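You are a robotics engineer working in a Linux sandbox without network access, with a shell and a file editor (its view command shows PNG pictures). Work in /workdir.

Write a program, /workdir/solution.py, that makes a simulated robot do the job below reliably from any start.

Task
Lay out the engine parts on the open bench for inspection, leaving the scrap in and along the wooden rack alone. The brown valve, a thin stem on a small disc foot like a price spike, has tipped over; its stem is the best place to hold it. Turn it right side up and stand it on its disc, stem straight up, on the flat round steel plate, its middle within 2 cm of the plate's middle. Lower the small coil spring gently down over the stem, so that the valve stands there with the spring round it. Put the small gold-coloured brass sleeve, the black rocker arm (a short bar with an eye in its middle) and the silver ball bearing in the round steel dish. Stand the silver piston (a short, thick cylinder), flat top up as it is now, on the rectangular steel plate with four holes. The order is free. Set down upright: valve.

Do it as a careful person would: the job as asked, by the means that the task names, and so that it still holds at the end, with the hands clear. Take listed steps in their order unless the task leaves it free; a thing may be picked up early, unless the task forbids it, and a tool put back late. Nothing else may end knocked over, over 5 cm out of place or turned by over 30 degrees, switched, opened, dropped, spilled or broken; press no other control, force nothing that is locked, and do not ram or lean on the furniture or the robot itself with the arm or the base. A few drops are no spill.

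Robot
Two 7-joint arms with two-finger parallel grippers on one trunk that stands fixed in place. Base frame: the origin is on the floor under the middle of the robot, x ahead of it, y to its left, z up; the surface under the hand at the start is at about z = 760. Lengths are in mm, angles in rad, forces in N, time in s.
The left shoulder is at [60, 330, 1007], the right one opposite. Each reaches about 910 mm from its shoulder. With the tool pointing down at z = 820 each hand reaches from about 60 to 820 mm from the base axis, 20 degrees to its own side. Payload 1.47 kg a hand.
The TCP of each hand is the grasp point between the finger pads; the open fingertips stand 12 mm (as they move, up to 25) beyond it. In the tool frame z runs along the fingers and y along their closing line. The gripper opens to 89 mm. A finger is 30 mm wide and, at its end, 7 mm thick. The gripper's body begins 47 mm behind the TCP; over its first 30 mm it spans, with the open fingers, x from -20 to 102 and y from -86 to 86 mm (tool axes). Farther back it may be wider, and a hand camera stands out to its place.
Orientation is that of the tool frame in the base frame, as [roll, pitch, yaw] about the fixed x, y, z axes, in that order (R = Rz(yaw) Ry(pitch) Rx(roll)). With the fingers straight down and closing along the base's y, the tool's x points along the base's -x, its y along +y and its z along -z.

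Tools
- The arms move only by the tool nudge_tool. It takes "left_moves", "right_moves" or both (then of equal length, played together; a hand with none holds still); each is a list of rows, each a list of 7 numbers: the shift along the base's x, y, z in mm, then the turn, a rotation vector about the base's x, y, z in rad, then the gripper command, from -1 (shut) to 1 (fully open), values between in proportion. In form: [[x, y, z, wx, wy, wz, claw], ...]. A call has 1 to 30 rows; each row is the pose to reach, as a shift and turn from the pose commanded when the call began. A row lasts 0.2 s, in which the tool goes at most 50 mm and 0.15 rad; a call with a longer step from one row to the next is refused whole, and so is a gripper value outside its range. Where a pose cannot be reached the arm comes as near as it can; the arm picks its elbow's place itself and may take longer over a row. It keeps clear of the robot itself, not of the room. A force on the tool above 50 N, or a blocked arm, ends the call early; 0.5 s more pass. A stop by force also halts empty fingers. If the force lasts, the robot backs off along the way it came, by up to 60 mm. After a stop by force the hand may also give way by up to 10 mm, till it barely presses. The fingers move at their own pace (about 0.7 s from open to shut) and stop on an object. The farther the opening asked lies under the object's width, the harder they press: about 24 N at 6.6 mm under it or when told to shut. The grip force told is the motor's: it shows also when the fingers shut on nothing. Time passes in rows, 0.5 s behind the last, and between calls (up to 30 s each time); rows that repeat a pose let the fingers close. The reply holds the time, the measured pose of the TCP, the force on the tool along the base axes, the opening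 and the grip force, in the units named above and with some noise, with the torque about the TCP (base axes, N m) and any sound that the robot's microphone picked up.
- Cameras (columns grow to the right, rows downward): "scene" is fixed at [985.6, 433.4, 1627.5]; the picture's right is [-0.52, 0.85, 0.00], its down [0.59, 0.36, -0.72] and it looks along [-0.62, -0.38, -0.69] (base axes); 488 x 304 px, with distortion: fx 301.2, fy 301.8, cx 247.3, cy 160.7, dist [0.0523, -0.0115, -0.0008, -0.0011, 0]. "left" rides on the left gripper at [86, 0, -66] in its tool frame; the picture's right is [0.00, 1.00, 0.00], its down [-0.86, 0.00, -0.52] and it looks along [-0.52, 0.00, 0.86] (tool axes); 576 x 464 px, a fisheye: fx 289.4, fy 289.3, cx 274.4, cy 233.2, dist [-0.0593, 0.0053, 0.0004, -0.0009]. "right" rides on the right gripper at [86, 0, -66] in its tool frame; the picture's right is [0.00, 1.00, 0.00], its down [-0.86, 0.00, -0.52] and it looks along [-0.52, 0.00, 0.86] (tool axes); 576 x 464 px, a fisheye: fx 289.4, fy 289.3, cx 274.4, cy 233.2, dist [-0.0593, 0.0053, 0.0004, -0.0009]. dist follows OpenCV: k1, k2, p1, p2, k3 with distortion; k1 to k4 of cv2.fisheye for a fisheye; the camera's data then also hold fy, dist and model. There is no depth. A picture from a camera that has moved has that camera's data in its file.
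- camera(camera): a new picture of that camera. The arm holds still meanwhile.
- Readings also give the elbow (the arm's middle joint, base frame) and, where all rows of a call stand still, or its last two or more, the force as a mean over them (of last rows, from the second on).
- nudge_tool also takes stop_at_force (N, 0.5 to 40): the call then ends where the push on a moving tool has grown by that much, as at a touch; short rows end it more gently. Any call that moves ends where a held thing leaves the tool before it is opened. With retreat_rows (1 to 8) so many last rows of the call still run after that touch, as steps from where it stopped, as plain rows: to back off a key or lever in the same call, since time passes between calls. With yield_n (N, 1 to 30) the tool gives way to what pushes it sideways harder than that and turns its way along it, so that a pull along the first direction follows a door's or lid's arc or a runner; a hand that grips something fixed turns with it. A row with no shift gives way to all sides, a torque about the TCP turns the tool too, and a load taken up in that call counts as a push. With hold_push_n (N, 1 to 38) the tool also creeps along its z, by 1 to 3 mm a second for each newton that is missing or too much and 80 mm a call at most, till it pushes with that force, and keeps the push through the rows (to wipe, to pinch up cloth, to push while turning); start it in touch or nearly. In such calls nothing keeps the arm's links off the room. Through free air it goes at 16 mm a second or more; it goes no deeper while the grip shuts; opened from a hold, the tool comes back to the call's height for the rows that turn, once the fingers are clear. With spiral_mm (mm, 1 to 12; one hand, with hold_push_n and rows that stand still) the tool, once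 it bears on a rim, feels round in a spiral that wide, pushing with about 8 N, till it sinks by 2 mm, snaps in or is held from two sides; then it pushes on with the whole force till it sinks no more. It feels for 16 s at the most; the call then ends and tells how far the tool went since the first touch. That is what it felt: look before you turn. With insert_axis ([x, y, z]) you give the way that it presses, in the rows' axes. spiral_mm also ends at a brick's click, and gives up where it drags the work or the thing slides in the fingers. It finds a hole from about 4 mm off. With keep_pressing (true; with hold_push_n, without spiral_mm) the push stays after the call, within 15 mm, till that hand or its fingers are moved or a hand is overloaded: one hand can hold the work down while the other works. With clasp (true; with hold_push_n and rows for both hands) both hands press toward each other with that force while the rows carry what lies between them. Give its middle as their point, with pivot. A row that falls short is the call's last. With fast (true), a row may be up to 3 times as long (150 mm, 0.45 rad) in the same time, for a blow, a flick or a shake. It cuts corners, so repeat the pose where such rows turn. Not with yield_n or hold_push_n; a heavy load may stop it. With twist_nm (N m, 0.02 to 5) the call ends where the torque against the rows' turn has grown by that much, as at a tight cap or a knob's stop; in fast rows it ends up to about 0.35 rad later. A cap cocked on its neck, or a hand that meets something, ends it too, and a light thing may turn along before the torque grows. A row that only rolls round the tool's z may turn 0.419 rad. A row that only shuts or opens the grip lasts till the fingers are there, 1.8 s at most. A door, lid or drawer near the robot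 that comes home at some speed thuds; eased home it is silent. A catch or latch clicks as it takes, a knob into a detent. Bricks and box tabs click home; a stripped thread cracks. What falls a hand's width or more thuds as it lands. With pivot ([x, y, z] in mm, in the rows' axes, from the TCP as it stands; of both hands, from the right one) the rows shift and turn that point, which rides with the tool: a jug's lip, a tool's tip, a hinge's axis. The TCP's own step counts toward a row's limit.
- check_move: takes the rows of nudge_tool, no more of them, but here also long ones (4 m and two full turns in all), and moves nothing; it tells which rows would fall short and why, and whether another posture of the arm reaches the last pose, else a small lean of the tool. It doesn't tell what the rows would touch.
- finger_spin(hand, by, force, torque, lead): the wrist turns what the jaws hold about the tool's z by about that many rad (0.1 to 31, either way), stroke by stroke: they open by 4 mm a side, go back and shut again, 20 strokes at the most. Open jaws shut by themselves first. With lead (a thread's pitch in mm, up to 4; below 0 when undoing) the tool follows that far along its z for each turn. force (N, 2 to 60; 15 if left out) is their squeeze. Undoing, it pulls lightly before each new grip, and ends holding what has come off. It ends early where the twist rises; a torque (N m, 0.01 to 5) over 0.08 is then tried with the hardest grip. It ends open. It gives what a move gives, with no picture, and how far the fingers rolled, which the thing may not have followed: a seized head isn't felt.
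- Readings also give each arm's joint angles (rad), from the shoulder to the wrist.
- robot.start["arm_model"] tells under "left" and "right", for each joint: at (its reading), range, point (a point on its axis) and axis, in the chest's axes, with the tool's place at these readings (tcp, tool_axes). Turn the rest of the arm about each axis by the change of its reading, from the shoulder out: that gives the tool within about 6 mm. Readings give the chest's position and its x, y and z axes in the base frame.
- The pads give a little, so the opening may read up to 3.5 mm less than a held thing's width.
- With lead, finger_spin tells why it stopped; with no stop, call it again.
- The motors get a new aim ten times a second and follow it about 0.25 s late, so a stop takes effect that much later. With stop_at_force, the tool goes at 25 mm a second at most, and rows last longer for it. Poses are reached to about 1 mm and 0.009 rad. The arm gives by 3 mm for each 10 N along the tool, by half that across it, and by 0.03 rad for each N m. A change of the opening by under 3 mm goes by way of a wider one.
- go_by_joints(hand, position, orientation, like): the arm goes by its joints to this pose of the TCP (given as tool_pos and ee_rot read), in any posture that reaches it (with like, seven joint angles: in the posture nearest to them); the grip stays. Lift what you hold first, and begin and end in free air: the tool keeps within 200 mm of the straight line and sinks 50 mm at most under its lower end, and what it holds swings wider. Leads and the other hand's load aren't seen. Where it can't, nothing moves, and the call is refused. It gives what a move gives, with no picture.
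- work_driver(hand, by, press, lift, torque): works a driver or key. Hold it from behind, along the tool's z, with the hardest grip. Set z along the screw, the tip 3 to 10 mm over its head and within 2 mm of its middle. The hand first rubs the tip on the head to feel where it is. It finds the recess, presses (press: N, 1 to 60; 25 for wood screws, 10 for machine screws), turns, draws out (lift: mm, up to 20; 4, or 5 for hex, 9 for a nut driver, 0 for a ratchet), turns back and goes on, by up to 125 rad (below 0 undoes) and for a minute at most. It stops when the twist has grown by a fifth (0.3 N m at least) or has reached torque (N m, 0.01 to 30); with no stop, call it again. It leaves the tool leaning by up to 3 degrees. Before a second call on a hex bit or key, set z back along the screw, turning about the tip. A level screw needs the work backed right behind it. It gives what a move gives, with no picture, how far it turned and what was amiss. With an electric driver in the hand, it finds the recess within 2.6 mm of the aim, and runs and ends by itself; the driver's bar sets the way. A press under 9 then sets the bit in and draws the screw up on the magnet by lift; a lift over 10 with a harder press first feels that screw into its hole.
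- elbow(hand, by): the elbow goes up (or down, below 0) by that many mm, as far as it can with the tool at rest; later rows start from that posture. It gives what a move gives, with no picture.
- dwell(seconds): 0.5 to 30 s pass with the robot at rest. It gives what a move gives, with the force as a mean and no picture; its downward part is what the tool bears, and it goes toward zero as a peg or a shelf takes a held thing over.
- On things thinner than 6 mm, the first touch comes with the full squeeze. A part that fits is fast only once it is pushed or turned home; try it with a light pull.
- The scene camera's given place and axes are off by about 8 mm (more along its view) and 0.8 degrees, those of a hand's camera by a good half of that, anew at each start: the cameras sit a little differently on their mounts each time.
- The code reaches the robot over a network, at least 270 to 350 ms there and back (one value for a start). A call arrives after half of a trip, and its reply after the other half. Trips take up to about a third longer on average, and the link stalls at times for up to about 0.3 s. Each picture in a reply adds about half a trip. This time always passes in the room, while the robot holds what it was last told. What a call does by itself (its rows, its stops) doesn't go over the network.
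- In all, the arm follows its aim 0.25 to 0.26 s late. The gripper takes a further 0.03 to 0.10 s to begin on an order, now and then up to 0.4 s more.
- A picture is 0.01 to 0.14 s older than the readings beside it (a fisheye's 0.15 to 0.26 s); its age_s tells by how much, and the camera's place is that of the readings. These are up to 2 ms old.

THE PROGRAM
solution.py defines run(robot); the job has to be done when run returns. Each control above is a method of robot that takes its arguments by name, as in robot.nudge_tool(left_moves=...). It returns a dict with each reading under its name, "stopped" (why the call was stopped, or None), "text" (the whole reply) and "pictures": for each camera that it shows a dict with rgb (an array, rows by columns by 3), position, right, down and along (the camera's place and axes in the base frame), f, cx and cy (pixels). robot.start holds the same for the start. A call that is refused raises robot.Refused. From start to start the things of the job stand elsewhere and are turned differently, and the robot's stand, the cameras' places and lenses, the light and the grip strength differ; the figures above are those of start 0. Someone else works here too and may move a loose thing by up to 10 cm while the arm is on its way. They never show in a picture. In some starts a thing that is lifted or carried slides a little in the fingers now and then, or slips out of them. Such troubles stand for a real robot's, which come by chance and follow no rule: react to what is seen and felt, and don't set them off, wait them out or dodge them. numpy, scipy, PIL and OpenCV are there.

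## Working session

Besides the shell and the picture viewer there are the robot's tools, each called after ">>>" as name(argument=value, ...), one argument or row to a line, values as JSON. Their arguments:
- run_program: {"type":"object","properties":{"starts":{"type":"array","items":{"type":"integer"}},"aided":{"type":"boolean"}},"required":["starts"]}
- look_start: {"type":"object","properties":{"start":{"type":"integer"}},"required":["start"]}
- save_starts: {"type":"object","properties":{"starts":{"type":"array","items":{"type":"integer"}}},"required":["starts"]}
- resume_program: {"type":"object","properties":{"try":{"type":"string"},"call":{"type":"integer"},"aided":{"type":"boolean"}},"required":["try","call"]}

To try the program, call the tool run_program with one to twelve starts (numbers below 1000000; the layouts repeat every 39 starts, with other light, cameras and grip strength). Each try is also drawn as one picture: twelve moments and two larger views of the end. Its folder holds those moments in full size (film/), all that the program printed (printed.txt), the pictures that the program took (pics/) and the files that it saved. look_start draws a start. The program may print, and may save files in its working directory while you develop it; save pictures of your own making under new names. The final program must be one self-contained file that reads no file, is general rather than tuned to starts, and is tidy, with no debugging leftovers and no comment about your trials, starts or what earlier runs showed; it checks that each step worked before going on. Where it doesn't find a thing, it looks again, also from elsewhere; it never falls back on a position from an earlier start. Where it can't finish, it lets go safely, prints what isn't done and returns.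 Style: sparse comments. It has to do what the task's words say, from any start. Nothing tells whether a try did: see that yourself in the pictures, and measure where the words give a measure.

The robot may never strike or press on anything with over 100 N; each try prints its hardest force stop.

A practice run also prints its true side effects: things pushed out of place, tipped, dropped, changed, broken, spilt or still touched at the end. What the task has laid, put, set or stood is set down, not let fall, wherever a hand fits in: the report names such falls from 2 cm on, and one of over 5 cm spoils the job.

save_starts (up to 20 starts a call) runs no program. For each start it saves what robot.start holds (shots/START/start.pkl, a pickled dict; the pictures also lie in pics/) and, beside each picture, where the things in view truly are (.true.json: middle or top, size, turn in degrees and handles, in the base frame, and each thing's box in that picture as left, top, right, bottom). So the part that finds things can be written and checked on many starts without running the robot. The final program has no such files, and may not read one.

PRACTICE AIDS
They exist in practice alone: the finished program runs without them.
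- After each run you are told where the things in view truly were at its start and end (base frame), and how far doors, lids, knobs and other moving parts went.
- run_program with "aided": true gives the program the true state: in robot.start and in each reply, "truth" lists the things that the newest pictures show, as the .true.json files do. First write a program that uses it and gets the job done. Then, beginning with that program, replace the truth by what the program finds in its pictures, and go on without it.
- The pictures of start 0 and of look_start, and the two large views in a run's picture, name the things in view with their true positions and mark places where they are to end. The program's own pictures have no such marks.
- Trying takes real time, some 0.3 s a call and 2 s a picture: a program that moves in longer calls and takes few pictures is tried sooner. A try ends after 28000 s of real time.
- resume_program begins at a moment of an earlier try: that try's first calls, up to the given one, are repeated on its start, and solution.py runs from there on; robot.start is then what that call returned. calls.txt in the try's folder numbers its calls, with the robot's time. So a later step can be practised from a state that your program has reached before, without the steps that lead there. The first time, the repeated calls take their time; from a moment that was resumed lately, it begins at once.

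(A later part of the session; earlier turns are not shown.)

```bash
cd /workdir; cat src/d_find.py src/e_arm.py
```

```text
def features(part, eyes):
    """Edge points, tangents and weights as seen from these eyes, all in the part's own frame."""
    rows, eyes = part.edges, eyes.astype(np.float32)
    ray = unit(eyes[:, None] - rows[:, :3])
    first, second = (ray * rows[:, 6:9]).sum(-1), (ray * rows[:, 9:12]).sum(-1)
    facing = np.where(rows[:, 12] > 0, np.maximum(first, second), np.minimum(first, second))
    weights = rows[:, 13] * np.clip(4 * facing, 0, 1)
    away = np.linalg.norm(eyes[:, :2], axis=1)[:, None] + 1e-3
    toward, lean = eyes * [1, 1, 0] / away, np.minimum(part.side / away, 1)
    across = np.cross(UP, toward) * np.sqrt(1 - lean ** 2)
    outline = np.concatenate([(part.side * (lean * toward + s * across))[:, None] + part.side_heights[:, None] * UP for s in (-1, 1)], 1)
    points = np.concatenate([np.broadcast_to(rows[:, :3], ray.shape), outline], 1).astype(np.float32)
    tangents = np.r_[rows[:, 3:6], np.tile(UP, (16, 1))].astype(np.float32)
    weights = np.c_[weights, np.tile(part.side_weight * (lean < 1), 16)]
    lengthwise = (unit(eyes[:, None] - points) * tangents).sum(-1)
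    skin = (unit(eyes[:, None] - part.skin[:, :3]) * part.skin[:, 3:]).sum(-1) > 0.2
    return points, tangents, weights * np.sqrt(np.maximum(1 - lengthwise ** 2, 0)), skin


def agreement(field, way):
    """How well the edges in the field run along this way in the picture."""
    u, v = way[..., 0], way[..., 1]
    return (field[..., 0] * (v * v - u * u) - 2 * field[..., 1] * u * v) / (u * u + v * v + 1e-9)


def evidence(part, poses, view, soft, held):
    """For each pose: the fit and weight of its edge samples, their weight if none were hidden, and its colour's fit."""
    turn = rotation(poses).transpose(0, 2, 1).astype(np.float32)
    place = poses[:, None, :3].astype(np.float32)
    eyes = np.einsum("nij,nj->ni", turn, view.place - poses[:, :3])
    points, tangents, weights, skin = features(part, eyes)
    weights = weights * (100 / np.linalg.norm(eyes, axis=1)[:, None]) ** 2 / weights.sum(1)[:, None]

    def look(points):
        pixels = view.project(points)
        cover = cv2.remap(view.fingers if held else view.blocked, pixels, None, cv2.INTER_NEAREST)
        return pixels, cover > np.linalg.norm(points - view.place, axis=-1) - 4

    points = points @ turn + place
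    pixels, clear = look(points)
    fit = agreement(cv2.remap(view.edges[soft], pixels, None, cv2.INTER_LINEAR), view.project(points + tangents @ turn) - pixels)
    colour = 0.0
    if part.tone.any():
        pixels, bare = look(part.skin[:, :3] @ turn + place)
        tone = cv2.remap(view.tones, pixels, None, cv2.INTER_LINEAR) @ part.tone
        colour = (tone * skin * bare).sum(1) / ((skin * bare).sum(1) + 0.5)
    return fit, weights * clear, weights.sum(1), colour


def match(part, poses, views, soft=False, held=False):
    """How well the part at each of these poses explains the views; about 0 for bare bench."""
    total, mass = 0.0, 1e-6
    for view in views:
        fit, weights, whole, colour = evidence(part, poses, view, soft, held)
        shown = weights.sum(1)
        total, mass = total + shown * ((weights * fit).sum(1) / (0.85 * shown + 0.15 * whole) + colour), mass + shown
    return total / mass


def likeness(part, pose, views, alone=True):
    """About 1 where the edges fit all round, the colours are the part's and, if asked, it is no piece of something larger."""
    fits, weights, looks, shares = 0.0, 0.0, [], []
    for view in views:
        outside = np.ones(view.valid.shape, np.uint8)
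        for piece in part.pieces:
            corners = np.round(view.project(piece @ rotation(pose).T + pose[:3])).astype(np.int32)
            cv2.fillConvexPoly(outside, cv2.convexHull(corners), 0)
        gap = cv2.distanceTransform(outside, cv2.DIST_L2, 3) * np.linalg.norm(view.place - pose[:3]) / view.f[0]
        inside, around = (gap == 0) & view.valid, (gap > 3) & (gap < 11) & view.valid
        fit, weight = (rows[0] for rows in evidence(part, pose[None], view, False, False)[:2])
        if min(inside.sum(), around.sum()) > 10 and weight.any():
            fits, weights = fits + weight * fit, weights + weight
            looks.append(np.r_[view.busy[around].mean(), np.percentile(view.tones[around] @ part.tone, 75),
                               view.busy[inside].mean(), view.tones[inside].mean(0)])
            shares.append(weight.sum())
    if not looks:
        return -1.0
    tenth = np.minimum(np.cumsum(weights) / weights.sum() * 10, 9.5).astype(int)
    weakest = np.sort(np.bincount(tenth, fits, 10) / (np.bincount(tenth, weights, 10) + 1e-9))[:4].mean()
    look, usual = np.average(looks, 0, shares), part.rest(pose).look
    unlike = (((look[2:] - usual[1:]) / [0.14, 0.3, 0.14, 0.08] / part.slack) ** 2).sum()
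    edges = (fits.sum() / weights.sum() + weakest) / 2 / usual[0]
    merged = 1.5 * max(look[0] - 0.35, 0) + np.clip(look[1] / (usual[2:] @ part.tone + 1e-6) - 0.55, 0, 0.4)
    return float(min(edges, 1.1) - 0.3 * np.log1p(unlike) - merged * alone)


def best_views(views, point, count):
    """The nearest views that have the point in plain sight."""
    def shows(view):
        u, v = np.round(view.project(point)).astype(int)
        return 0 <= v < view.valid.shape[0] and 0 <= u < view.valid.shape[1] and view.valid[v, u]

    return sorted(filter(shows, views), key=lambda view: np.linalg.norm(view.place - point))[:count]


def refine(part, pose, views, shift, rise=0.0, lean=0.0, rounds=7, count=40, held=False):
    """Search round a pose with a shrinking cloud. Round things have no yaw while they stand, no roll while they lie."""
    lying = lies(pose)
    spread = np.array([shift, shift, rise, 0.04 * shift * (lying or part.rests[0].yaws > 1), lean, 0 if lying else lean])
    random, start = np.random.default_rng(0), np.array(pose, float)
    for n in range(rounds):
        noise = random.normal(size=(count // 2, 6)) * spread * 0.66 ** n
        trials = np.vstack([pose, pose + noise, pose - noise])
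        strain = np.sqrt((((trials - start) / (spread + 1e-6)) ** 2).sum(1) + 0.1)
        scores = match(part, trials, views, n < 2, held) - (0.025 if held else 0.008) * strain
        pose = trials[np.argsort(-scores)[:3]].T @ [0.5, 0.3, 0.2]
    return pose


class Overhead:
    """The views merged as seen from above, one layer for each height over the bench."""
    STEP, RISE, MARGIN = 2.5, 5.0, 32

    def __init__(self, views, area):
        self.views, self.cells, self.layers, self.found = views, grid(area, self.STEP), {}, {}
        points = np.dstack([self.cells, np.full(self.cells.shape[:2], BENCH + 10, np.float32)])
        self.bases = []
        for view in views:
            pixels = view.project(points)
            ways = [view.project(points + np.float32(way)) - pixels for way in ((1, 0, 0), (0, 1, 0), (1, 1, 0), (1, -1, 0))]
            fits = [np.dstack([agreement(np.float32(field), way) for field in ((1, 0), (0, 1))]) for way in ways]
            distance = np.linalg.norm(points - view.place, axis=-1)
            weight = (300 / distance) ** 2 * ((view.place[2] - BENCH) / distance) ** 2
            self.bases.append(((fits[0] - fits[1]) / 2, (fits[2] - fits[3]) / 2, weight.astype(np.float32)))

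    def layer(self, level):
        if level not in self.layers:
            points = np.dstack([self.cells, np.full(self.cells.shape[:2], BENCH + level * self.RISE, np.float32)])
            total, mass = 0.0, 0.08
            for view, (square, slanted, weight) in zip(self.views, self.bases):
                pixels = view.project(points)
                field, tones = (cv2.remap(image, pixels, None, cv2.INTER_LINEAR) for image in (view.edges[1], view.tones))
                weight = weight * (cv2.remap(view.blocked, pixels, None, cv2.INTER_NEAREST) > 9e3)
                ways = [field[..., 0] * base[..., 0] + field[..., 1] * base[..., 1] for base in (square, slanted)]
                total, mass = total + np.stack(ways + list(tones.transpose(2, 0, 1))) * weight, mass + weight
            self.layers[level] = np.pad(total / mass, [(0, 0)] + [(self.MARGIN, self.MARGIN)] * 2)
        return self.layers[level]

    def response(self, part, pose):
        turn = rotation(pose)
        points, tangents, weights, skin = features(part, (1e4 * UP @ turn)[None])
        u, v = unit((tangents @ turn.T)[:, :2]).T
        shares, skin = weights[0] / weights.sum(), part.skin[skin[0], :3]
        terms = [(points[0], channel, shares * factor) for channel, factor in enumerate((u * u - v * v, 2 * u * v))]
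        terms += [(skin, 2 + channel, np.full(len(skin), factor / max(len(skin), 1))) for channel, factor in enumerate(part.tone)]
        total = np.zeros(self.cells.shape[:2], np.float32)
        for where, channel, factors in terms:
            where = np.round((where @ turn.T + (pose[2] - BENCH) * UP) / [self.STEP, self.STEP, self.RISE]).astype(int)
            for (i, j, level), factor in zip(where + [self.MARGIN, self.MARGIN, 0], factors):
                if abs(factor) > 1e-3:
                    total += np.float32(factor) * self.layer(level)[channel, i:i + total.shape[0], j:j + total.shape[1]]
        return total

    def candidates(self, part, rest):
        """The places at which a part so resting fits, the best first."""
        if (part, rest) not in self.found:
            self.found[part, rest] = list(self.peaks(part, rest))
        return self.found[part, rest]

    def peaks(self, part, rest):
        poses = [rest.pose(np.zeros(2), rest.period * n / rest.yaws) for n in range(rest.yaws)]
        responses = np.array([self.response(part, pose) for pose in poses])
        best = responses.max(0)
        peaks = np.argwhere((best == cv2.dilate(best, np.ones((7, 7)))) & (best > 0.03))
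        for i, j in peaks[np.argsort(-best[tuple(peaks.T)])[:40]]:
            yield np.r_[self.cells[i, j], poses[responses[:, i, j].argmax()][2:]]


def relief(views, cells, height, bias=0.05):
    """From -1 where the views see bare bench through these cells to 1 where they all see something else.

    The bias decides where they see little."""
    layer = np.dstack([cells, np.full(cells.shape[:2], BENCH + height, np.float32)])
    total, mass = bias, abs(bias)
    for view in views:
        pixels = view.project(layer)
        weight = (cv2.remap(view.blocked, pixels, None, cv2.INTER_NEAREST) > 9e3) / ((layer - view.place) ** 2).sum(-1) * 9e4
        total, mass = total + weight * cv2.remap(view.marked, pixels, None, cv2.INTER_LINEAR), mass + weight
    return total / mass


def clutter(views):
    """Points of the space in which no view sees bare bench; too many rather than too few."""
    cells, points, standing = grid(AREA, 8), [], True
    for height in (6, 16, 26, 36, 48, 64, 84, 110, 140):
        filled = (relief(views, cells, height) > 0.3) & standing
        standing = True if height < 10 else cv2.dilate(filled.astype(np.uint8), np.ones((3, 3))) > 0
        points.append(np.c_[cells[filled], np.full(filled.sum(), BENCH + height)])
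    return np.vstack(points)
HIGH = BENCH + 195


class Trouble(Exception):
    """A step did not go as planned."""


class Slipped(Trouble):
    pass


class Arm:
    def __init__(self, robot, hand):
        self.robot, self.hand, self.side = robot, hand, 1 if hand == "left" else -1
        self.reading = start = robot.start
        model, chest = start["arm_model"][hand], np.array(start["chest axes"], float)
        self.points = np.array(model["point"]) @ chest + start["chest position"]
        self.axes = unit(np.array(model["axis"]) @ chest)
        self.zero, self.limits = np.array(model["at"]), np.array(model["range"])
        self.rest = self.measured()
        self.shoulder = self.points[0]
        self.claw, self.grip, self.parked = 1.0, None, False
        self.halted()

    def measured(self):
        return (np.array(self.reading[self.hand + "_tool_pos"], float),
                Rotation.from_euler("xyz", self.reading[self.hand + "_ee_rot"]).as_matrix())

    @property
    def opening(self):
        return self.reading[self.hand + "_opening"]

    def bearing(self, point):
        return np.arctan2(point[1] - self.shoulder[1], point[0] - self.shoulder[0])

    def covers(self, point, stretch=0):
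        return 300 - stretch < apart(point, self.shoulder) < 670 + stretch and self.side * point[1] > -160 - stretch

    def unwound(self, pose):
        """The same pose, with the yaw that lies within the wrist's range."""
        middle = self.bearing(pose) + self.side * np.pi
        return np.r_[pose[:3], middle + wrap(pose[3] - middle), pose[4:]]

    def forward(self, joints):
        turn, shift, points, axes = np.eye(3), np.zeros(3), [], []
        for point, axis, angle in zip(self.points, self.axes, joints - self.zero):
            points.append(turn @ point + shift)
            axes.append(turn @ axis)
            step = cv2.Rodrigues(axis * angle)[0]
            turn, shift = turn @ step, shift + turn @ (point - step @ point)
        return turn @ self.rest[0] + shift, turn @ self.rest[1], np.array(points), np.array(axes)

    def posture(self, pose):
        """Elbow-up joint angles for a pose, or None where it is not comfortably in reach."""
        pose = self.unwound(pose)
        bearing, target = self.bearing(pose), tool_rotation(pose)
        wrist = pose[:3] - 247 * target[:, 2]
        if np.linalg.norm(wrist - self.shoulder) > 715 or min(self.side * pose[1], self.side * wrist[1]) < -200:
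            return None
        sense = np.sign(self.axes[0, 2])
        joints = np.array([sense * bearing, 0.2, 0, 1.5, 0, 1.3, wrap(sense * (bearing - pose[3]) + np.pi)])
        for _ in range(40):
            place, turn, points, axes = self.forward(joints)
            error = np.r_[(pose[:3] - place) / 300, Rotation.from_matrix(target @ turn.T).as_rotvec()]
            if np.abs(error).max() < 0.002:
                inside = np.minimum(joints - self.limits[:, 0], self.limits[:, 1] - joints).min() > 0.15
                bent = np.linalg.norm(points[4] - self.shoulder) < 638 and joints[5] > 0.25
                return joints if inside and bent and points[4, 2] > BENCH + 125 else None
            slopes = np.c_[np.cross(axes, place - points) / 300, axes].T * [1, 1, 0, 1, 1, 1, 1]
            step = slopes.T @ np.linalg.solve(slopes @ slopes.T + 0.002 * np.eye(6), error)
            joints = joints + step * min(1, 0.4 / np.abs(step).max())
        return None

    def reaches(self, poses):
        return all(self.posture(pose) is not None for pose in poses)

    def path(self, stops, step):
        poses = [self.pose]
        for stop in stops:
            stop = np.array(stop, float)
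            change = stop - poses[-1]
            count = int(max(1, np.ceil(np.linalg.norm(change[:3]) / step), np.ceil(np.linalg.norm(change[3:]) / 0.125)))
            poses += list(np.linspace(poses[-1], stop, count + 1)[1:])
        return np.array(poses[1:])

    def rows(self, poses):
        turns = Rotation.from_matrix(tool_rotation(poses) @ self.aim[1].T).as_rotvec()
        return np.c_[poses[:, :3] - self.aim[0], turns, np.full(len(poses), self.claw)].tolist()

    def move(self, *stops, step=40.0, guard=None):
        """Straight through these poses; gives False where a touch ended it."""
        poses, self.parked = self.path(stops, step), False
        for leg in np.array_split(poses, int(np.ceil(len(poses) / 29))):
            options = {self.hand + "_moves": self.rows(np.vstack([leg, leg[-1]]))}
            if guard:
                options["stop_at_force"] = guard
            self.reading = self.robot.nudge_tool(**options)
            stopped = self.reading["stopped"] or ""
            place, turn = self.measured()
            strayed = np.linalg.norm(place - leg[-1, :3]) > 8 or angle_between(turn, tool_rotation(leg[-1])) > 0.06
            if stopped or strayed or "out of reach" in self.reading["text"]:
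                self.halted()
            else:
                self.arrived(leg[-1])
            if self.grip and ("left the tool" in stopped or self.opening < self.grip.least):
                raise Slipped("the %s slipped out of the fingers" % self.grip.name)
            if guard and "as was asked" in stopped:
                return False
            if stopped or strayed:
                raise Trouble("the %s arm was held up" % self.hand)
        return True

    def lower(self, pose, beyond):
        """Down to a pose and a little beyond, till it touches; gives how far above the pose it stopped."""
        if self.move(raised(pose, self.pose[2] - pose[2]), raised(pose, 7), step=5, guard=4):
            self.move(raised(pose, -beyond), step=1.5, guard=3)
        return self.measured()[0][2] - pose[2]

    def fingers(self, opening):
        self.claw = float(np.clip(opening / 44.5 - 1, -1, 1))
        self.reading = self.robot.nudge_tool(**{self.hand + "_moves": [[0] * 6 + [self.claw]] * 2})

    def arrived(self, pose):
        """Rows count from the commanded pose, which the measured one follows with some play."""
        place, turn = self.measured()
        self.pose, wanted = np.array(pose, float), tool_rotation(pose)
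        play = Rotation.from_matrix(turn @ wanted.T).as_rotvec()
        self.aim = pose[:3] + 0.3 * (place - pose[:3]), cv2.Rodrigues(0.3 * play)[0] @ wanted

    def halted(self):
        self.aim, self.pose = self.measured(), self.actual()

    def actual(self):
        place, turn = self.measured()
        return self.unwound(np.r_[place, Rotation.from_matrix(turn * [-1.0, 1.0, -1.0]).as_euler("ZYX")])

    def rise(self):
        if self.pose[2] < HIGH - 10:
            if self.pose[2] < BENCH + 100:
                with suppress(Trouble):
                    self.move(raised(self.pose, 60), step=15)
            inward = np.r_[unit((self.shoulder - self.pose[:3])[:2]), 0, 0, 0, 0]
            tops = [raised(self.pose, HIGH - self.pose[2]) + shift * inward for shift in (0, 30, -30, 70, -70)]
            with suppress(Trouble):
                self.move(next((top for top in tops if self.reaches([top])), tops[0]))

    def swing(self, pose):
        """Go by the joints, high over the bench; this also puts the elbow back up."""
        self.rise()
        pose, posture, self.parked = self.unwound(pose), self.posture(pose), False
        if posture is None or self.pose[2] < HIGH - 50:
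            raise Trouble("the %s arm has no way there" % self.hand)
        try:
            self.reading = self.robot.go_by_joints(
                hand=self.hand, position=pose[:3].tolist(), like=posture.tolist(),
                orientation=Rotation.from_matrix(tool_rotation(pose)).as_euler("xyz").tolist())
        except self.robot.Refused:
            self.move(pose)
            return
        if self.reading["stopped"] or np.linalg.norm(self.measured()[0] - pose[:3]) > 12:
            self.halted()
            raise Trouble("the %s arm was held up" % self.hand)
        self.arrived(pose)

    def park(self):
        if not self.parked:
            self.swing(np.array([260, 470 * self.side, 1080, 2.6 * self.side, 0, 0]))
            self.parked = True

    def look(self):
        picture = self.robot.camera(camera=self.hand)["pictures"][self.hand]
        return View(self.hand, picture, *self.measured(), self.opening, self.grip and self.grip.box())


def raised(pose, height):
    return pose + np.r_[0, 0, height, 0, 0, 0]


def angle_between(first, second):
    return float(np.arccos(np.clip((np.trace(first @ second.T) - 1) / 2, -1, 1)))
```

```bash
cd /workdir; cat src/f_bench.py src/g_plan.py
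```

```text
DECKS = {"dish": (4, 50), "sump plate": (8, 55), "round plate": (6, 40), "bearing": (12, 20), "valve": (3, 7)}
GOALS = {"piston": "sump plate", "rocker": "dish", "bearing": "dish", "sleeve": "dish", "valve": "round plate", "spring": "valve"}
CELLS = grid((265, 860, -520, 580), 5)


def right_way_round(name, pose, views):
    """Decide between poses that look much alike: the piston end for end, the lying sleeve along or across."""
    if name == "piston":
        both = np.array(sorted([pose, np.r_[pose[:4], wrap(pose[4] + np.pi), pose[5]]], key=slant))
        return both[match(GROOVES, both, views).argmax() if lies(pose) else int(match(HOLLOW, both[1:], views)[0] > 0.35)]
    if name == "sleeve" and lies(pose):
        both = np.array([pose, pose + [0, 0, 0, np.pi / 2, 0, 0]])
        return both[match(PARTS[name], both, views).argmax()]
    return pose


def in_sight(point, views):
    views = best_views(views, point, 2)
    return len(views) == 2 and apart(views[0].place, point) < 260


class Bench:
    """Where the parts are thought to be, and what else stands about."""

    def __init__(self):
        self.places, self.trusted, self.clutter = {}, {}, np.zeros((0, 3))
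        self.first_places, self.first_views, self.first_relief = {}, [], None

    def trust(self, name, pose):
        self.places[name] = self.trusted[name] = pose

    def floors(self, name, pose):
        """The heights of what a part could stand on here; DECKS gives each one's height and reach."""
        found, bare = [], True
        for other, (height, reach) in DECKS.items():
            place = self.places.get(other)
            if name in GOALS and other != name and place is not None and slant(place) < 0.3 and apart(place, pose) < reach:
                found.append(PARTS[other].foot(place) + height)
                bare = bare and apart(place, pose) > reach - 18
        return np.array([BENCH] * bare + found)

    def settled(self, name, pose, views):
        """A pose that nearly rests flat on something is made to, unless it seems to lean on a neighbour."""
        part = PARTS[name]
        rest, floors = part.rest(pose), self.floors(name, pose)
        floor = floors[np.abs(floors + rest.height - pose[2]).argmin()]
        flat = np.r_[pose[:2], floor + rest.height, pose[3], pose[4] if rest.roll else np.copysign(rest.tilt, pose[4]), rest.roll]
        flat = refine(part, flat, views, 1.0, rounds=4, count=20)
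        props = self.points([name] + ["valve", "spring"] * self.threaded(pose))
        props = props[props[:, 2] > floor + 1.5, :2]
        propped = name in GOALS and cKDTree(part.body(pose)[:, :2]).query(props)[0].min(initial=99) < 4
        if not propped and abs(slant(pose) - slant(flat)) < 0.12 and abs(flat[2] - pose[2]) < 6:
            return flat
        return flat if likeness(part, flat, views) > likeness(part, pose, views) - 0.06 else pose

    def threaded(self, pose):
        """Whether a valve at this pose has the spring round its stem."""
        coil = self.places.get("spring")
        return coil is not None and max(slant(coil), slant(pose)) < 0.3 and apart(coil, pose) < 8

    def model(self, name, pose):
        return STEM if name == "valve" and self.threaded(pose) else PARTS[name]

    def taken(self, name, pose):
        """Whether another part is known to fill this place."""
        return any(other in GOALS and name in GOALS and {other, name} != {"spring", "valve"}
                   and apart(place, pose) < 0.5 * (PARTS[other].radius + PARTS[name].radius)
                   and abs(PARTS[other].foot(place) - PARTS[name].foot(pose)) < 8 for other, place in self.places.items())

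    def guesses(self, name, overhead, ranks):
        """Poses in which the part might lie flat, on the bench or on another thing."""
        part = PARTS[name]
        for rest in (rest for rest in part.rests if rest.yaws):
            yield from overhead.candidates(part, rest)[ranks]
            if name in GOALS:
                for pose in overhead.candidates(part, rest._replace(height=rest.height + 9))[ranks]:
                    for floor in set(self.floors(name, pose)) - {BENCH}:
                        yield np.r_[pose[:2], floor + rest.height, pose[3:]]

    def odd_guesses(self, name, views):
        """The best of all ways to lie or lean, at the spots that were bare in the first survey and no longer are."""
        part, found = PARTS[name], []
        news = (blur(relief(views, CELLS, 12, -0.5), 1.2) - self.first_relief) * self.vacant(8)
        for spot in CELLS.reshape(-1, 2)[np.argsort(-news.ravel())[:140]]:
            poses = np.array([rest.pose(spot, yaw) for rest in part.rests + part.leans for yaw in YAWS])
            poses[:, 2] += self.floors(name, spot).min() - BENCH
            scores = match(part, poses, best_views(views, poses[0, :3], 3), True) + np.zeros(len(poses))
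            found.append((scores.max(), poses[scores.argmax()]))
        return [pose for _, pose in sorted(found, key=lambda entry: -entry[0])[:20]]

    def vacant(self, margin):
        return cKDTree(self.points(set(PARTS) - set(GOALS))[:, :2]).query(CELLS, distance_upper_bound=2 * margin)[0] > margin

    def is_scrap(self, name, pose, views):
        """Whether the same thing showed here in the first survey, while the part lay elsewhere."""
        movers = [place for other, place in self.first_places.items() if other == name or other in GOALS]
        if name not in self.first_places or any(apart(place, pose) < 35 for place in movers):
            return False
        then, now = (match(PARTS[name], pose[None], best_views(seen, pose[:3], 5)) for seen in (self.first_views, views))
        return then > 0.6 * now

    def merit(self, name, pose, views):
        """How like the part it is; less is asked where it is expected. The valve's stem has to end."""
        part, expected = PARTS[name], self.trusted.get(name)
        if expected is not None and apart(expected, pose) < 10 and abs(slant(expected) - slant(pose)) < 0.3:
            return likeness(part, pose, views, alone=False) + 0.3
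        if self.is_scrap(name, pose, views):
            return 0.0
        if name == "valve":
            beyond = np.r_[pose[:3] + 29 * rotation(pose)[:, 2], pose[3:]]
            return likeness(part, pose, views) - max(match(STEM, beyond[None], views)[0] - 0.25, 0)
        return likeness(part, pose, views)

    def best_fit(self, name, poses, views, best=(0.0, None), freedom=1):
        """Fit each promising pose; gives the likeliest and how like the part it is, unless none beats the best so far."""
        lean, winner = 0.03 * freedom * (name in GOALS), None
        for pose in poses:
            part, near = PARTS[name], best_views(views, pose[:3], 5)
            if in_sight(pose[:3], near) and match(part, pose[None], near, True)[0] > 0.05:
                pose = right_way_round(name, refine(part, pose, near, 2.5, 2.5, lean, rounds=5, count=26), near)
                value = self.merit(name, pose, near)
                if value > best[0] and not self.taken(name, pose):
                    best, winner = (value, pose), (part, pose, near)
        return (best[0], self.settled(name, refine(*winner, 1.5, 1.5, 1.5 * lean), winner[2])) if winner else best

    def locate(self, name, overhead):
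        """Try where a part was last seen, then all over. The valve stays in the spring unless it shows elsewhere."""
        known, views = self.places.pop(name, self.trusted.get(name)), overhead.views
        if known is not None and self.model(name, known) is STEM:
            best = 0.75, known
        else:
            best = self.best_fit(name, [] if known is None else [known], views)
        for ranks, enough in ((slice(7), 1.05), (slice(7, 32), 0.75)):
            if best[0] < enough:
                best = self.best_fit(name, self.guesses(name, overhead, ranks), views, best)
        return best

    def update(self, views, names, least):
        """Find these parts anew, unless out of sight; gives the doubtful sightings."""
        overhead, doubts = Overhead(views, AREA), {}
        for name in names:
            known = self.places.get(name)
            if known is None or in_sight(known[:3], views):
                self.judge(name, self.locate(name, overhead), least, doubts)
        for name in [name for name in doubts if name in GOALS and self.first_views]:
            self.places.pop(name, None)
            self.judge(name, self.best_fit(name, self.odd_guesses(name, views), views, doubts.pop(name), freedom=3), least, doubts)
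        return {name: pose for name, (_, pose) in doubts.items() if pose is not None}

    def judge(self, name, sighting, least, doubts):
        """The bearing's rings and the sleeve's colour are unmistakable; the rocker hardly shows in the dish."""
        value, pose = sighting
        dim = name == "rocker" and pose is not None and self.in_dish(pose)
        if value > 0.25 and (value > least or dim or name == "sleeve" or name == "bearing" and slant(pose) < 0.1):
            self.places[name] = pose
        if value < (0.4 if dim else 0.72):
            doubts[name] = sighting
        else:
            self.trust(name, pose)

    def sighted(self, name, view, least=0.2):
        """A part's place as a close view shows it; raises Trouble where it is not about where it was."""
        known = self.places[name]
        part = self.model(name, known)
        pose = refine(part, known, [view], 3.5)
        if apart(pose, known) > 10 or likeness(part, pose, [view], alone=False) < least:
            raise Trouble("the %s is not where it was" % name)
        return pose

    def points(self, but):
        return np.vstack([np.zeros((0, 3))] + [PARTS[name].body(pose) for name, pose in self.places.items() if name not in but])

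    def remember(self, views):
        """Keep the first survey, and of the clutter what is not owed to the parts, which will move."""
        self.first_places, self.first_views = dict(self.places), views
        self.first_relief = cv2.dilate(blur(np.where(self.vacant(10), relief(views, CELLS, 12), -0.8), 1.2), np.ones((2, 2)))
        for name, place in self.places.items():
            gaps = cKDTree(PARTS[name].body(place)[:, :2]).query(self.clutter[:, :2])[0]
            self.clutter = self.clutter[gaps > 12 + 0.4 * (self.clutter[:, 2] - BENCH)]

    def in_dish(self, pose):
        return "dish" in self.places and apart(pose, self.places["dish"]) < 48

    def in_place(self, name):
        if name not in self.places or GOALS[name] not in self.places:
            return False
        pose, goal = self.places[name], self.places[GOALS[name]]
        if GOALS[name] == "dish":
            return self.in_dish(pose)
        if name == "spring":
            return self.in_place("valve") and self.threaded(goal) and pose[2] < goal[2] - 5
        return slant(pose) < 0.15 and apart(pose, goal) < 13
# A part's width between the pads, and how far above its middle they close on it.
HOLDS = {"piston": (52, 0), "rocker": (22, 0), "bearing": (42, 0), "sleeve": (22, 3), "valve": (5, 9), "spring": (23, 4)}
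# Offsets from the dish's middle and yaws that leave room for the fingers, filled in this order.
SLOTS = {"rocker": (24, 0, np.pi / 2), "bearing": (-15.6, -12.9, 0.7), "sleeve": (-6.1, 25.1, 1.3)}
BODY = np.array([((-20, -86, -77), (102, 86, -47)), ((-48, -48, -200), (105, 48, -77)), ((-70, -70, -330), (70, 70, -200))])
PLAY, BLOCKED = 14, 1000


def room(points, hand, boxes):
    """The least distance from these points to boxes of the tool frame."""
    local = (points - hand[:3]) @ tool_rotation(hand)
    local = local[((local > boxes.min((0, 1)) - 25) & (local < boxes.max((0, 1)) + 25)).all(1)]
    out = np.abs(local[:, None] - boxes.mean(1)) - (boxes[:, 1] - boxes[:, 0]) / 2
    return (np.linalg.norm(np.maximum(out, 0), axis=-1) + np.minimum(out.max(-1), 0)).min(initial=25.0)


def set_back(hand, height):
    """A pose from which the camera sees past the fingers what lies under the given one."""
    return hand + np.r_[30 * np.cos(hand[3]), 30 * np.sin(hand[3]), height, 0, 0, 0]


def heading(name, pose):
    """The yaw at which the fingers are across the rocker's eye, or the camera toward a lying part's top."""
    axis = rotation(pose)[:, 2]
    return pose[3] if name == "rocker" else np.arctan2(-axis[1], -axis[0])


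def askew(name, pose):
    """Whether the part can be held from one side only."""
    return name == "rocker" or 0.25 < slant(pose) < 2.9


def top_of(name, pose, yaw):
    """A part's axis; a lying spring's top is whichever end is toward the camera."""
    axis = rotation(pose)[:, 2]
    return -axis if name == "spring" and axis[0] * np.cos(yaw) + axis[1] * np.sin(yaw) > 0.95 else axis


class Hold(NamedTuple):
    """The hand's yaw and tilt, the part's width between the pads, the play on it, and how far off their middle it sits."""
    yaw: float
    tilt: float
    width: float
    play: float
    shift: float

    def hand(self, name, pose):
        point = pose[:3] + top_of(name, pose, self.yaw) * HOLDS[name][1]
        depth = point[2] - max(PARTS[name].foot(pose), BENCH) - 15 * abs(np.sin(self.tilt)) - 2
        hand = np.r_[point + self.shift * np.array([np.cos(self.yaw), np.sin(self.yaw), 0]), self.yaw, self.tilt, 0]
        hand[:3] -= tool_rotation(hand)[:, 2] * (tip_depth(self.width) - min(9, depth / np.cos(self.tilt)))
        return hand

    def boxes(self):
        between = (-15, -self.width / 2, -47), (15, self.width / 2, tip_depth(self.width) - 3)
        return np.vstack([finger_boxes(self.width + self.play), [between], BODY])


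def holds(name, pose, tilt, turn, goal):
    """The ways to take a part, each with its cost. Only to get it out of a corner is the rocker held by its ends."""
    yaws = YAWS
    if askew(name, pose):
        yaws = heading(name, pose) + np.array([0, np.pi][:2 if not turn or name == "spring" and abs(turn - np.pi / 2) < 0.15 else 1])
    ways = [(0, yaw, HOLDS[name][0]) for yaw in yaws]
    if name == "rocker" and not goal:
        ways += [(15, yaw + np.pi / 2, 60) for yaw in yaws]
    fits = [(0, PLAY, 0), (9, 8, 0)] + [(20, 8, 8), (20, 8, -8)] * (not turn)
    return [(cost + extra, Hold(yaw, tilt, width, play, shift)) for cost, yaw, width in ways for extra, play, shift in fits]


class Grip:
    """A part as it sits between the fingers."""

    def __init__(self, name, pose, hand, width):
        self.name, self.part, self.width, self.least = name, PARTS[name], width, max(width - 9, 1.2)
        axis = top_of(name, pose, hand[3])
        self.lean = np.arctan2(axis[0] * np.cos(hand[3]) + axis[1] * np.sin(hand[3]), axis[2]) - hand[4]
        self.offset, self.turn = (pose[:3] - hand[:3]) @ rotation(hand), rotation(hand).T @ rotation(pose)
        self.points = self.part.body(self.carried(np.zeros(6))) * [-1, 1, -1]
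        self.tree = cKDTree(self.points)

    def carried(self, hand):
        """The pads bring the axis of a round part into their plane."""
        angles = hand[3], wrap(hand[4] + self.lean), 0
        if self.name == "rocker":
            angles = Rotation.from_matrix(rotation(hand) @ self.turn).as_euler("ZYX")
        return np.r_[hand[:3] + rotation(hand) @ self.offset, angles]

    def box(self):
        return np.array([self.points.min(0), self.points.max(0)])

    def release(self, spot, yaw, tilt):
        """The hand's pose with the part resting on this spot."""
        pose = self.carried(np.array([0, 0, 0, yaw, tilt, 0]))
        return np.r_[spot - np.r_[pose[:2], self.part.foot(pose)], yaw, tilt, 0]


class Move(NamedTuple):
    cost: float
    name: str
    arm: Arm
    grasp: np.ndarray
    hold: Hold
    release: np.ndarray
    spot: np.ndarray
    goal: str


class Planner:
    def __init__(self, bench, arms):
        self.bench, self.arms, self.random, self.whim = bench, arms, np.random.default_rng(0), 0.0

    def plan(self, name, failures, relayed=False, aside=False):
        """The next move for a part: to its goal, or else to a free spot from which it can go on.

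        After failures the costs are shaken up, so that another way gets its turn."""
        self.whim, tipped = 2.0 * failures, slant(self.bench.places[name])
        stages = [(0, 0, GOALS[name]), (2 * BLOCKED if relayed else 25, 0, None)][aside:]
        if name not in SLOTS and askew(name, self.bench.places[name]) or name == "piston" and tipped > 2.4:
            turn = tipped if tipped < 2.4 else np.pi / 2
            stages = [(0, turn, GOALS[name]), (20, turn, None), (2 * BLOCKED if relayed else 120, 0, None)][name != "valve":]
        best = None
        for extra, turn, goal in stages:
            tilts = [(0, 0), (8, 0.2), (8, -0.2), (14, 0.35), (14, -0.35)]
            if turn:
                tilts = [(cost, np.clip(end - turn, -0.45, -0.15)) for cost, end in ((0, 1.43 if name == "valve" else 1.27), (8, 1.33))]
            for cost, tilt in tilts:
                for arm in self.arms:
                    if not best or best.cost > extra + cost + 10:
                        move = self.option(name, arm, tilt, turn, goal, extra + cost * (1 + 2 * (goal == "dish")))
                        best = move if move and (not best or move.cost < best.cost) else best
        return best

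    def cheapest(self, choices, crowding, possible):
        best = None
        for cost, hand, *more in sorted(choices, key=lambda choice: choice[0]):
            if best and cost > best[0]:
                break
            cost += crowding(hand, *more) + self.whim * self.random.exponential()
            if (not best or cost < best[0]) and possible(hand):
                best = (cost, hand, *more)
        return best

    def crowding(self, points, hand, boxes, grip=None, enough=9):
        gap, loose = room(points, hand, boxes), room(self.bench.clutter, hand, boxes)
        if grip and len(points):
            gap = min(gap, grip.tree.query((points - hand[:3]) @ tool_rotation(hand), distance_upper_bound=12)[0].min() - 1.5)
        return 27 * max(1 - gap / enough, 0) + BLOCKED * (gap < 1) + min(20 - min(loose, 20), 35) * (0.7 + 5 * (hand[4] > 1))

    def option(self, name, arm, tilt, turn, goal, extra):
        bench, pose = self.bench, self.bench.places[name]
        points = bench.points([name] + ["valve"] * (name == "spring" and self.on_valve(pose)))
        points = points[points[:, 2] > PARTS[name].foot(pose) + 1.5]
        found = self.cheapest(
            [(cost + 2 * abs(hand[3] - arm.bearing(hand) - 2.8 * arm.side), hand, hold)
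             for cost, hold in holds(name, pose, tilt, turn, goal) for hand in [arm.unwound(hold.hand(name, pose))]],
            lambda hand, hold: self.crowding(points, hand, hold.boxes()),
            lambda hand: arm.reaches([hand, set_back(hand, HIGH - hand[2])]))
        if not found:
            return None
        cost, grasp, hold = found
        grip = Grip(name, pose, grasp, hold.width)
        choices = [(extra + 2 * abs(hand[3] - grasp[3]), hand, spot) for extra, spot, yaw in self.spots(name, arm, turn, goal)
                   for hand in [arm.unwound(grip.release(spot, yaw, tilt + turn))]]
        if not choices:
            return None
        others = bench.points([name] + ["valve"] * (goal == "valve"))
        others = others[others[:, 2] > choices[0][2][2] + 1.5]
        holding = np.vstack([finger_boxes(hold.width + (2 if goal == "dish" else PLAY)), BODY])
        found = self.cheapest(
            choices, lambda hand, spot: self.crowding(others, hand, holding, grip, 3 if goal == "dish" else 9),
            lambda hand: arm.reaches([hand]) and arm.reaches(self.routes(arm, grip, grasp, set_back(hand, 0), (0,))[0][::-3]))
        return found and Move(extra + cost + found[0], name, arm, grasp, hold, *found[1:], goal)

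    def on_valve(self, pose):
        return "valve" in self.bench.places and apart(pose, self.bench.places["valve"]) < 8

    def spots(self, name, arm, turn, goal):
        """Where the part may be set down, as (cost, spot, yaw of the hand)."""
        places = self.bench.places
        if goal:
            middle = np.r_[places[goal][:2], PARTS[goal].foot(places[goal]) + DECKS[goal][0]]
            if not arm.covers(middle, 130):
                return []
            if goal != "dish":
                return [(0, middle, yaw) for yaw in YAWS]
            found, inside = [], [other for other in SLOTS if other != name and self.bench.in_place(other)]
            for angle in np.arange(72) * np.pi / 36:
                slots = {other: middle + rotation([0, 0, 0, angle, 0, 0]) @ np.r_[slot[:2], 0] for other, slot in SLOTS.items()}
                cost = sum(2 * apart(slots[other], places[other]) for other in inside)
                found += [(cost, slots[name], angle + SLOTS[name][2] + flip) for flip in (0, np.pi)]
            return found
        target, pose = places.get(GOALS[name], places[name]), places[name]
        cells = grid((340, 700, -390, 400), 26).reshape(-1, 2)
        filled = np.vstack([self.bench.points([name]), self.bench.clutter])
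        free = cKDTree(filled[filled[:, 2] < BENCH + 30, :2]).query(cells)[0] - PARTS[name].radius
        helpers = [other for other in self.arms if other.covers(target, 130)]
        costs = [(0.05 * apart(cell, target) + 0.02 * apart(cell, pose) + 0.6 * max(45 - gap, 0), np.r_[cell, BENCH])
                 for cell, gap in zip(cells, free) if gap > 12 and arm.covers(cell) and apart(cell, pose) > 30 * (not turn)
                 and (turn or any(other.covers(cell) for other in helpers))]
        shift = not turn and name not in SLOTS and slant(pose) > 0.7
        return [(cost, spot, yaw) for cost, spot in sorted(costs, key=lambda entry: entry[0])[:25] for yaw in YAWS
                if not shift or abs(np.sin(yaw - arm.bearing(spot))) > 0.9]

    def routes(self, arm, grip, start, end, bends=(0, 70, -70, 140, -140)):
        """Ways from above one pose to above another, clear of all that stands between; the lowest first."""
        clutter = self.bench.clutter
        points = np.vstack([self.bench.points([grip.name]), clutter[clutter[:, 2] < BENCH + 40]])
        boxes = np.vstack([finger_boxes(grip.width), BODY, [grip.box()]])
        corners = np.array([(x, y, z) for box in boxes for x in box[:, 0] for y in box[:, 1] for z in box[:, 2]])
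        lift = BENCH + np.clip(tip_depth(grip.width) - grip.box()[0, 2] + 3, 24, 38)
        share = np.linspace(0, 1, int(max(apart(start, end) / 20, np.linalg.norm((end - start)[3:]) / 0.11)) + 2)
        radius = np.interp(share, [0, 1], [apart(pose, arm.shoulder) for pose in (start, end)])
        bearing = np.interp(share, [0, 1], [arm.bearing(pose) for pose in (start, end)])
        arc = arm.shoulder[:2] + radius[:, None] * np.c_[np.cos(bearing), np.sin(bearing)]
        across = np.sin(np.pi * share)[:, None] * unit(np.cross(UP, (end - start)[:3])[:2])
        routes = []
        for bend in bends:
            poses = np.linspace(start, end, len(share))
            poses[:, :2] = arc + bend * across
            if bend and (abs(bend) > 0.6 * apart(start, end) or poses[:, 0].min() < min(start[0], end[0], 330) - 5):
                continue
            for pose in poses:
                pose[2] = lift - (corners @ tool_rotation(pose)[2]).min()
                while room(points, pose, boxes) < 17:
                    pose[2] += 5
            poses[:, 2] = maximum_filter1d(poses[:, 2], 3)
            poses[0, 2], poses[-1, 2] = max(poses[0, 2], start[2]), max(poses[-1, 2], end[2])
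            routes.append((poses[:, 2].mean() + 0.5 * poses[:, 2].max() + 0.1 * abs(bend), poses))
        return [poses for _, poses in sorted(routes, key=lambda entry: entry[0])]
```

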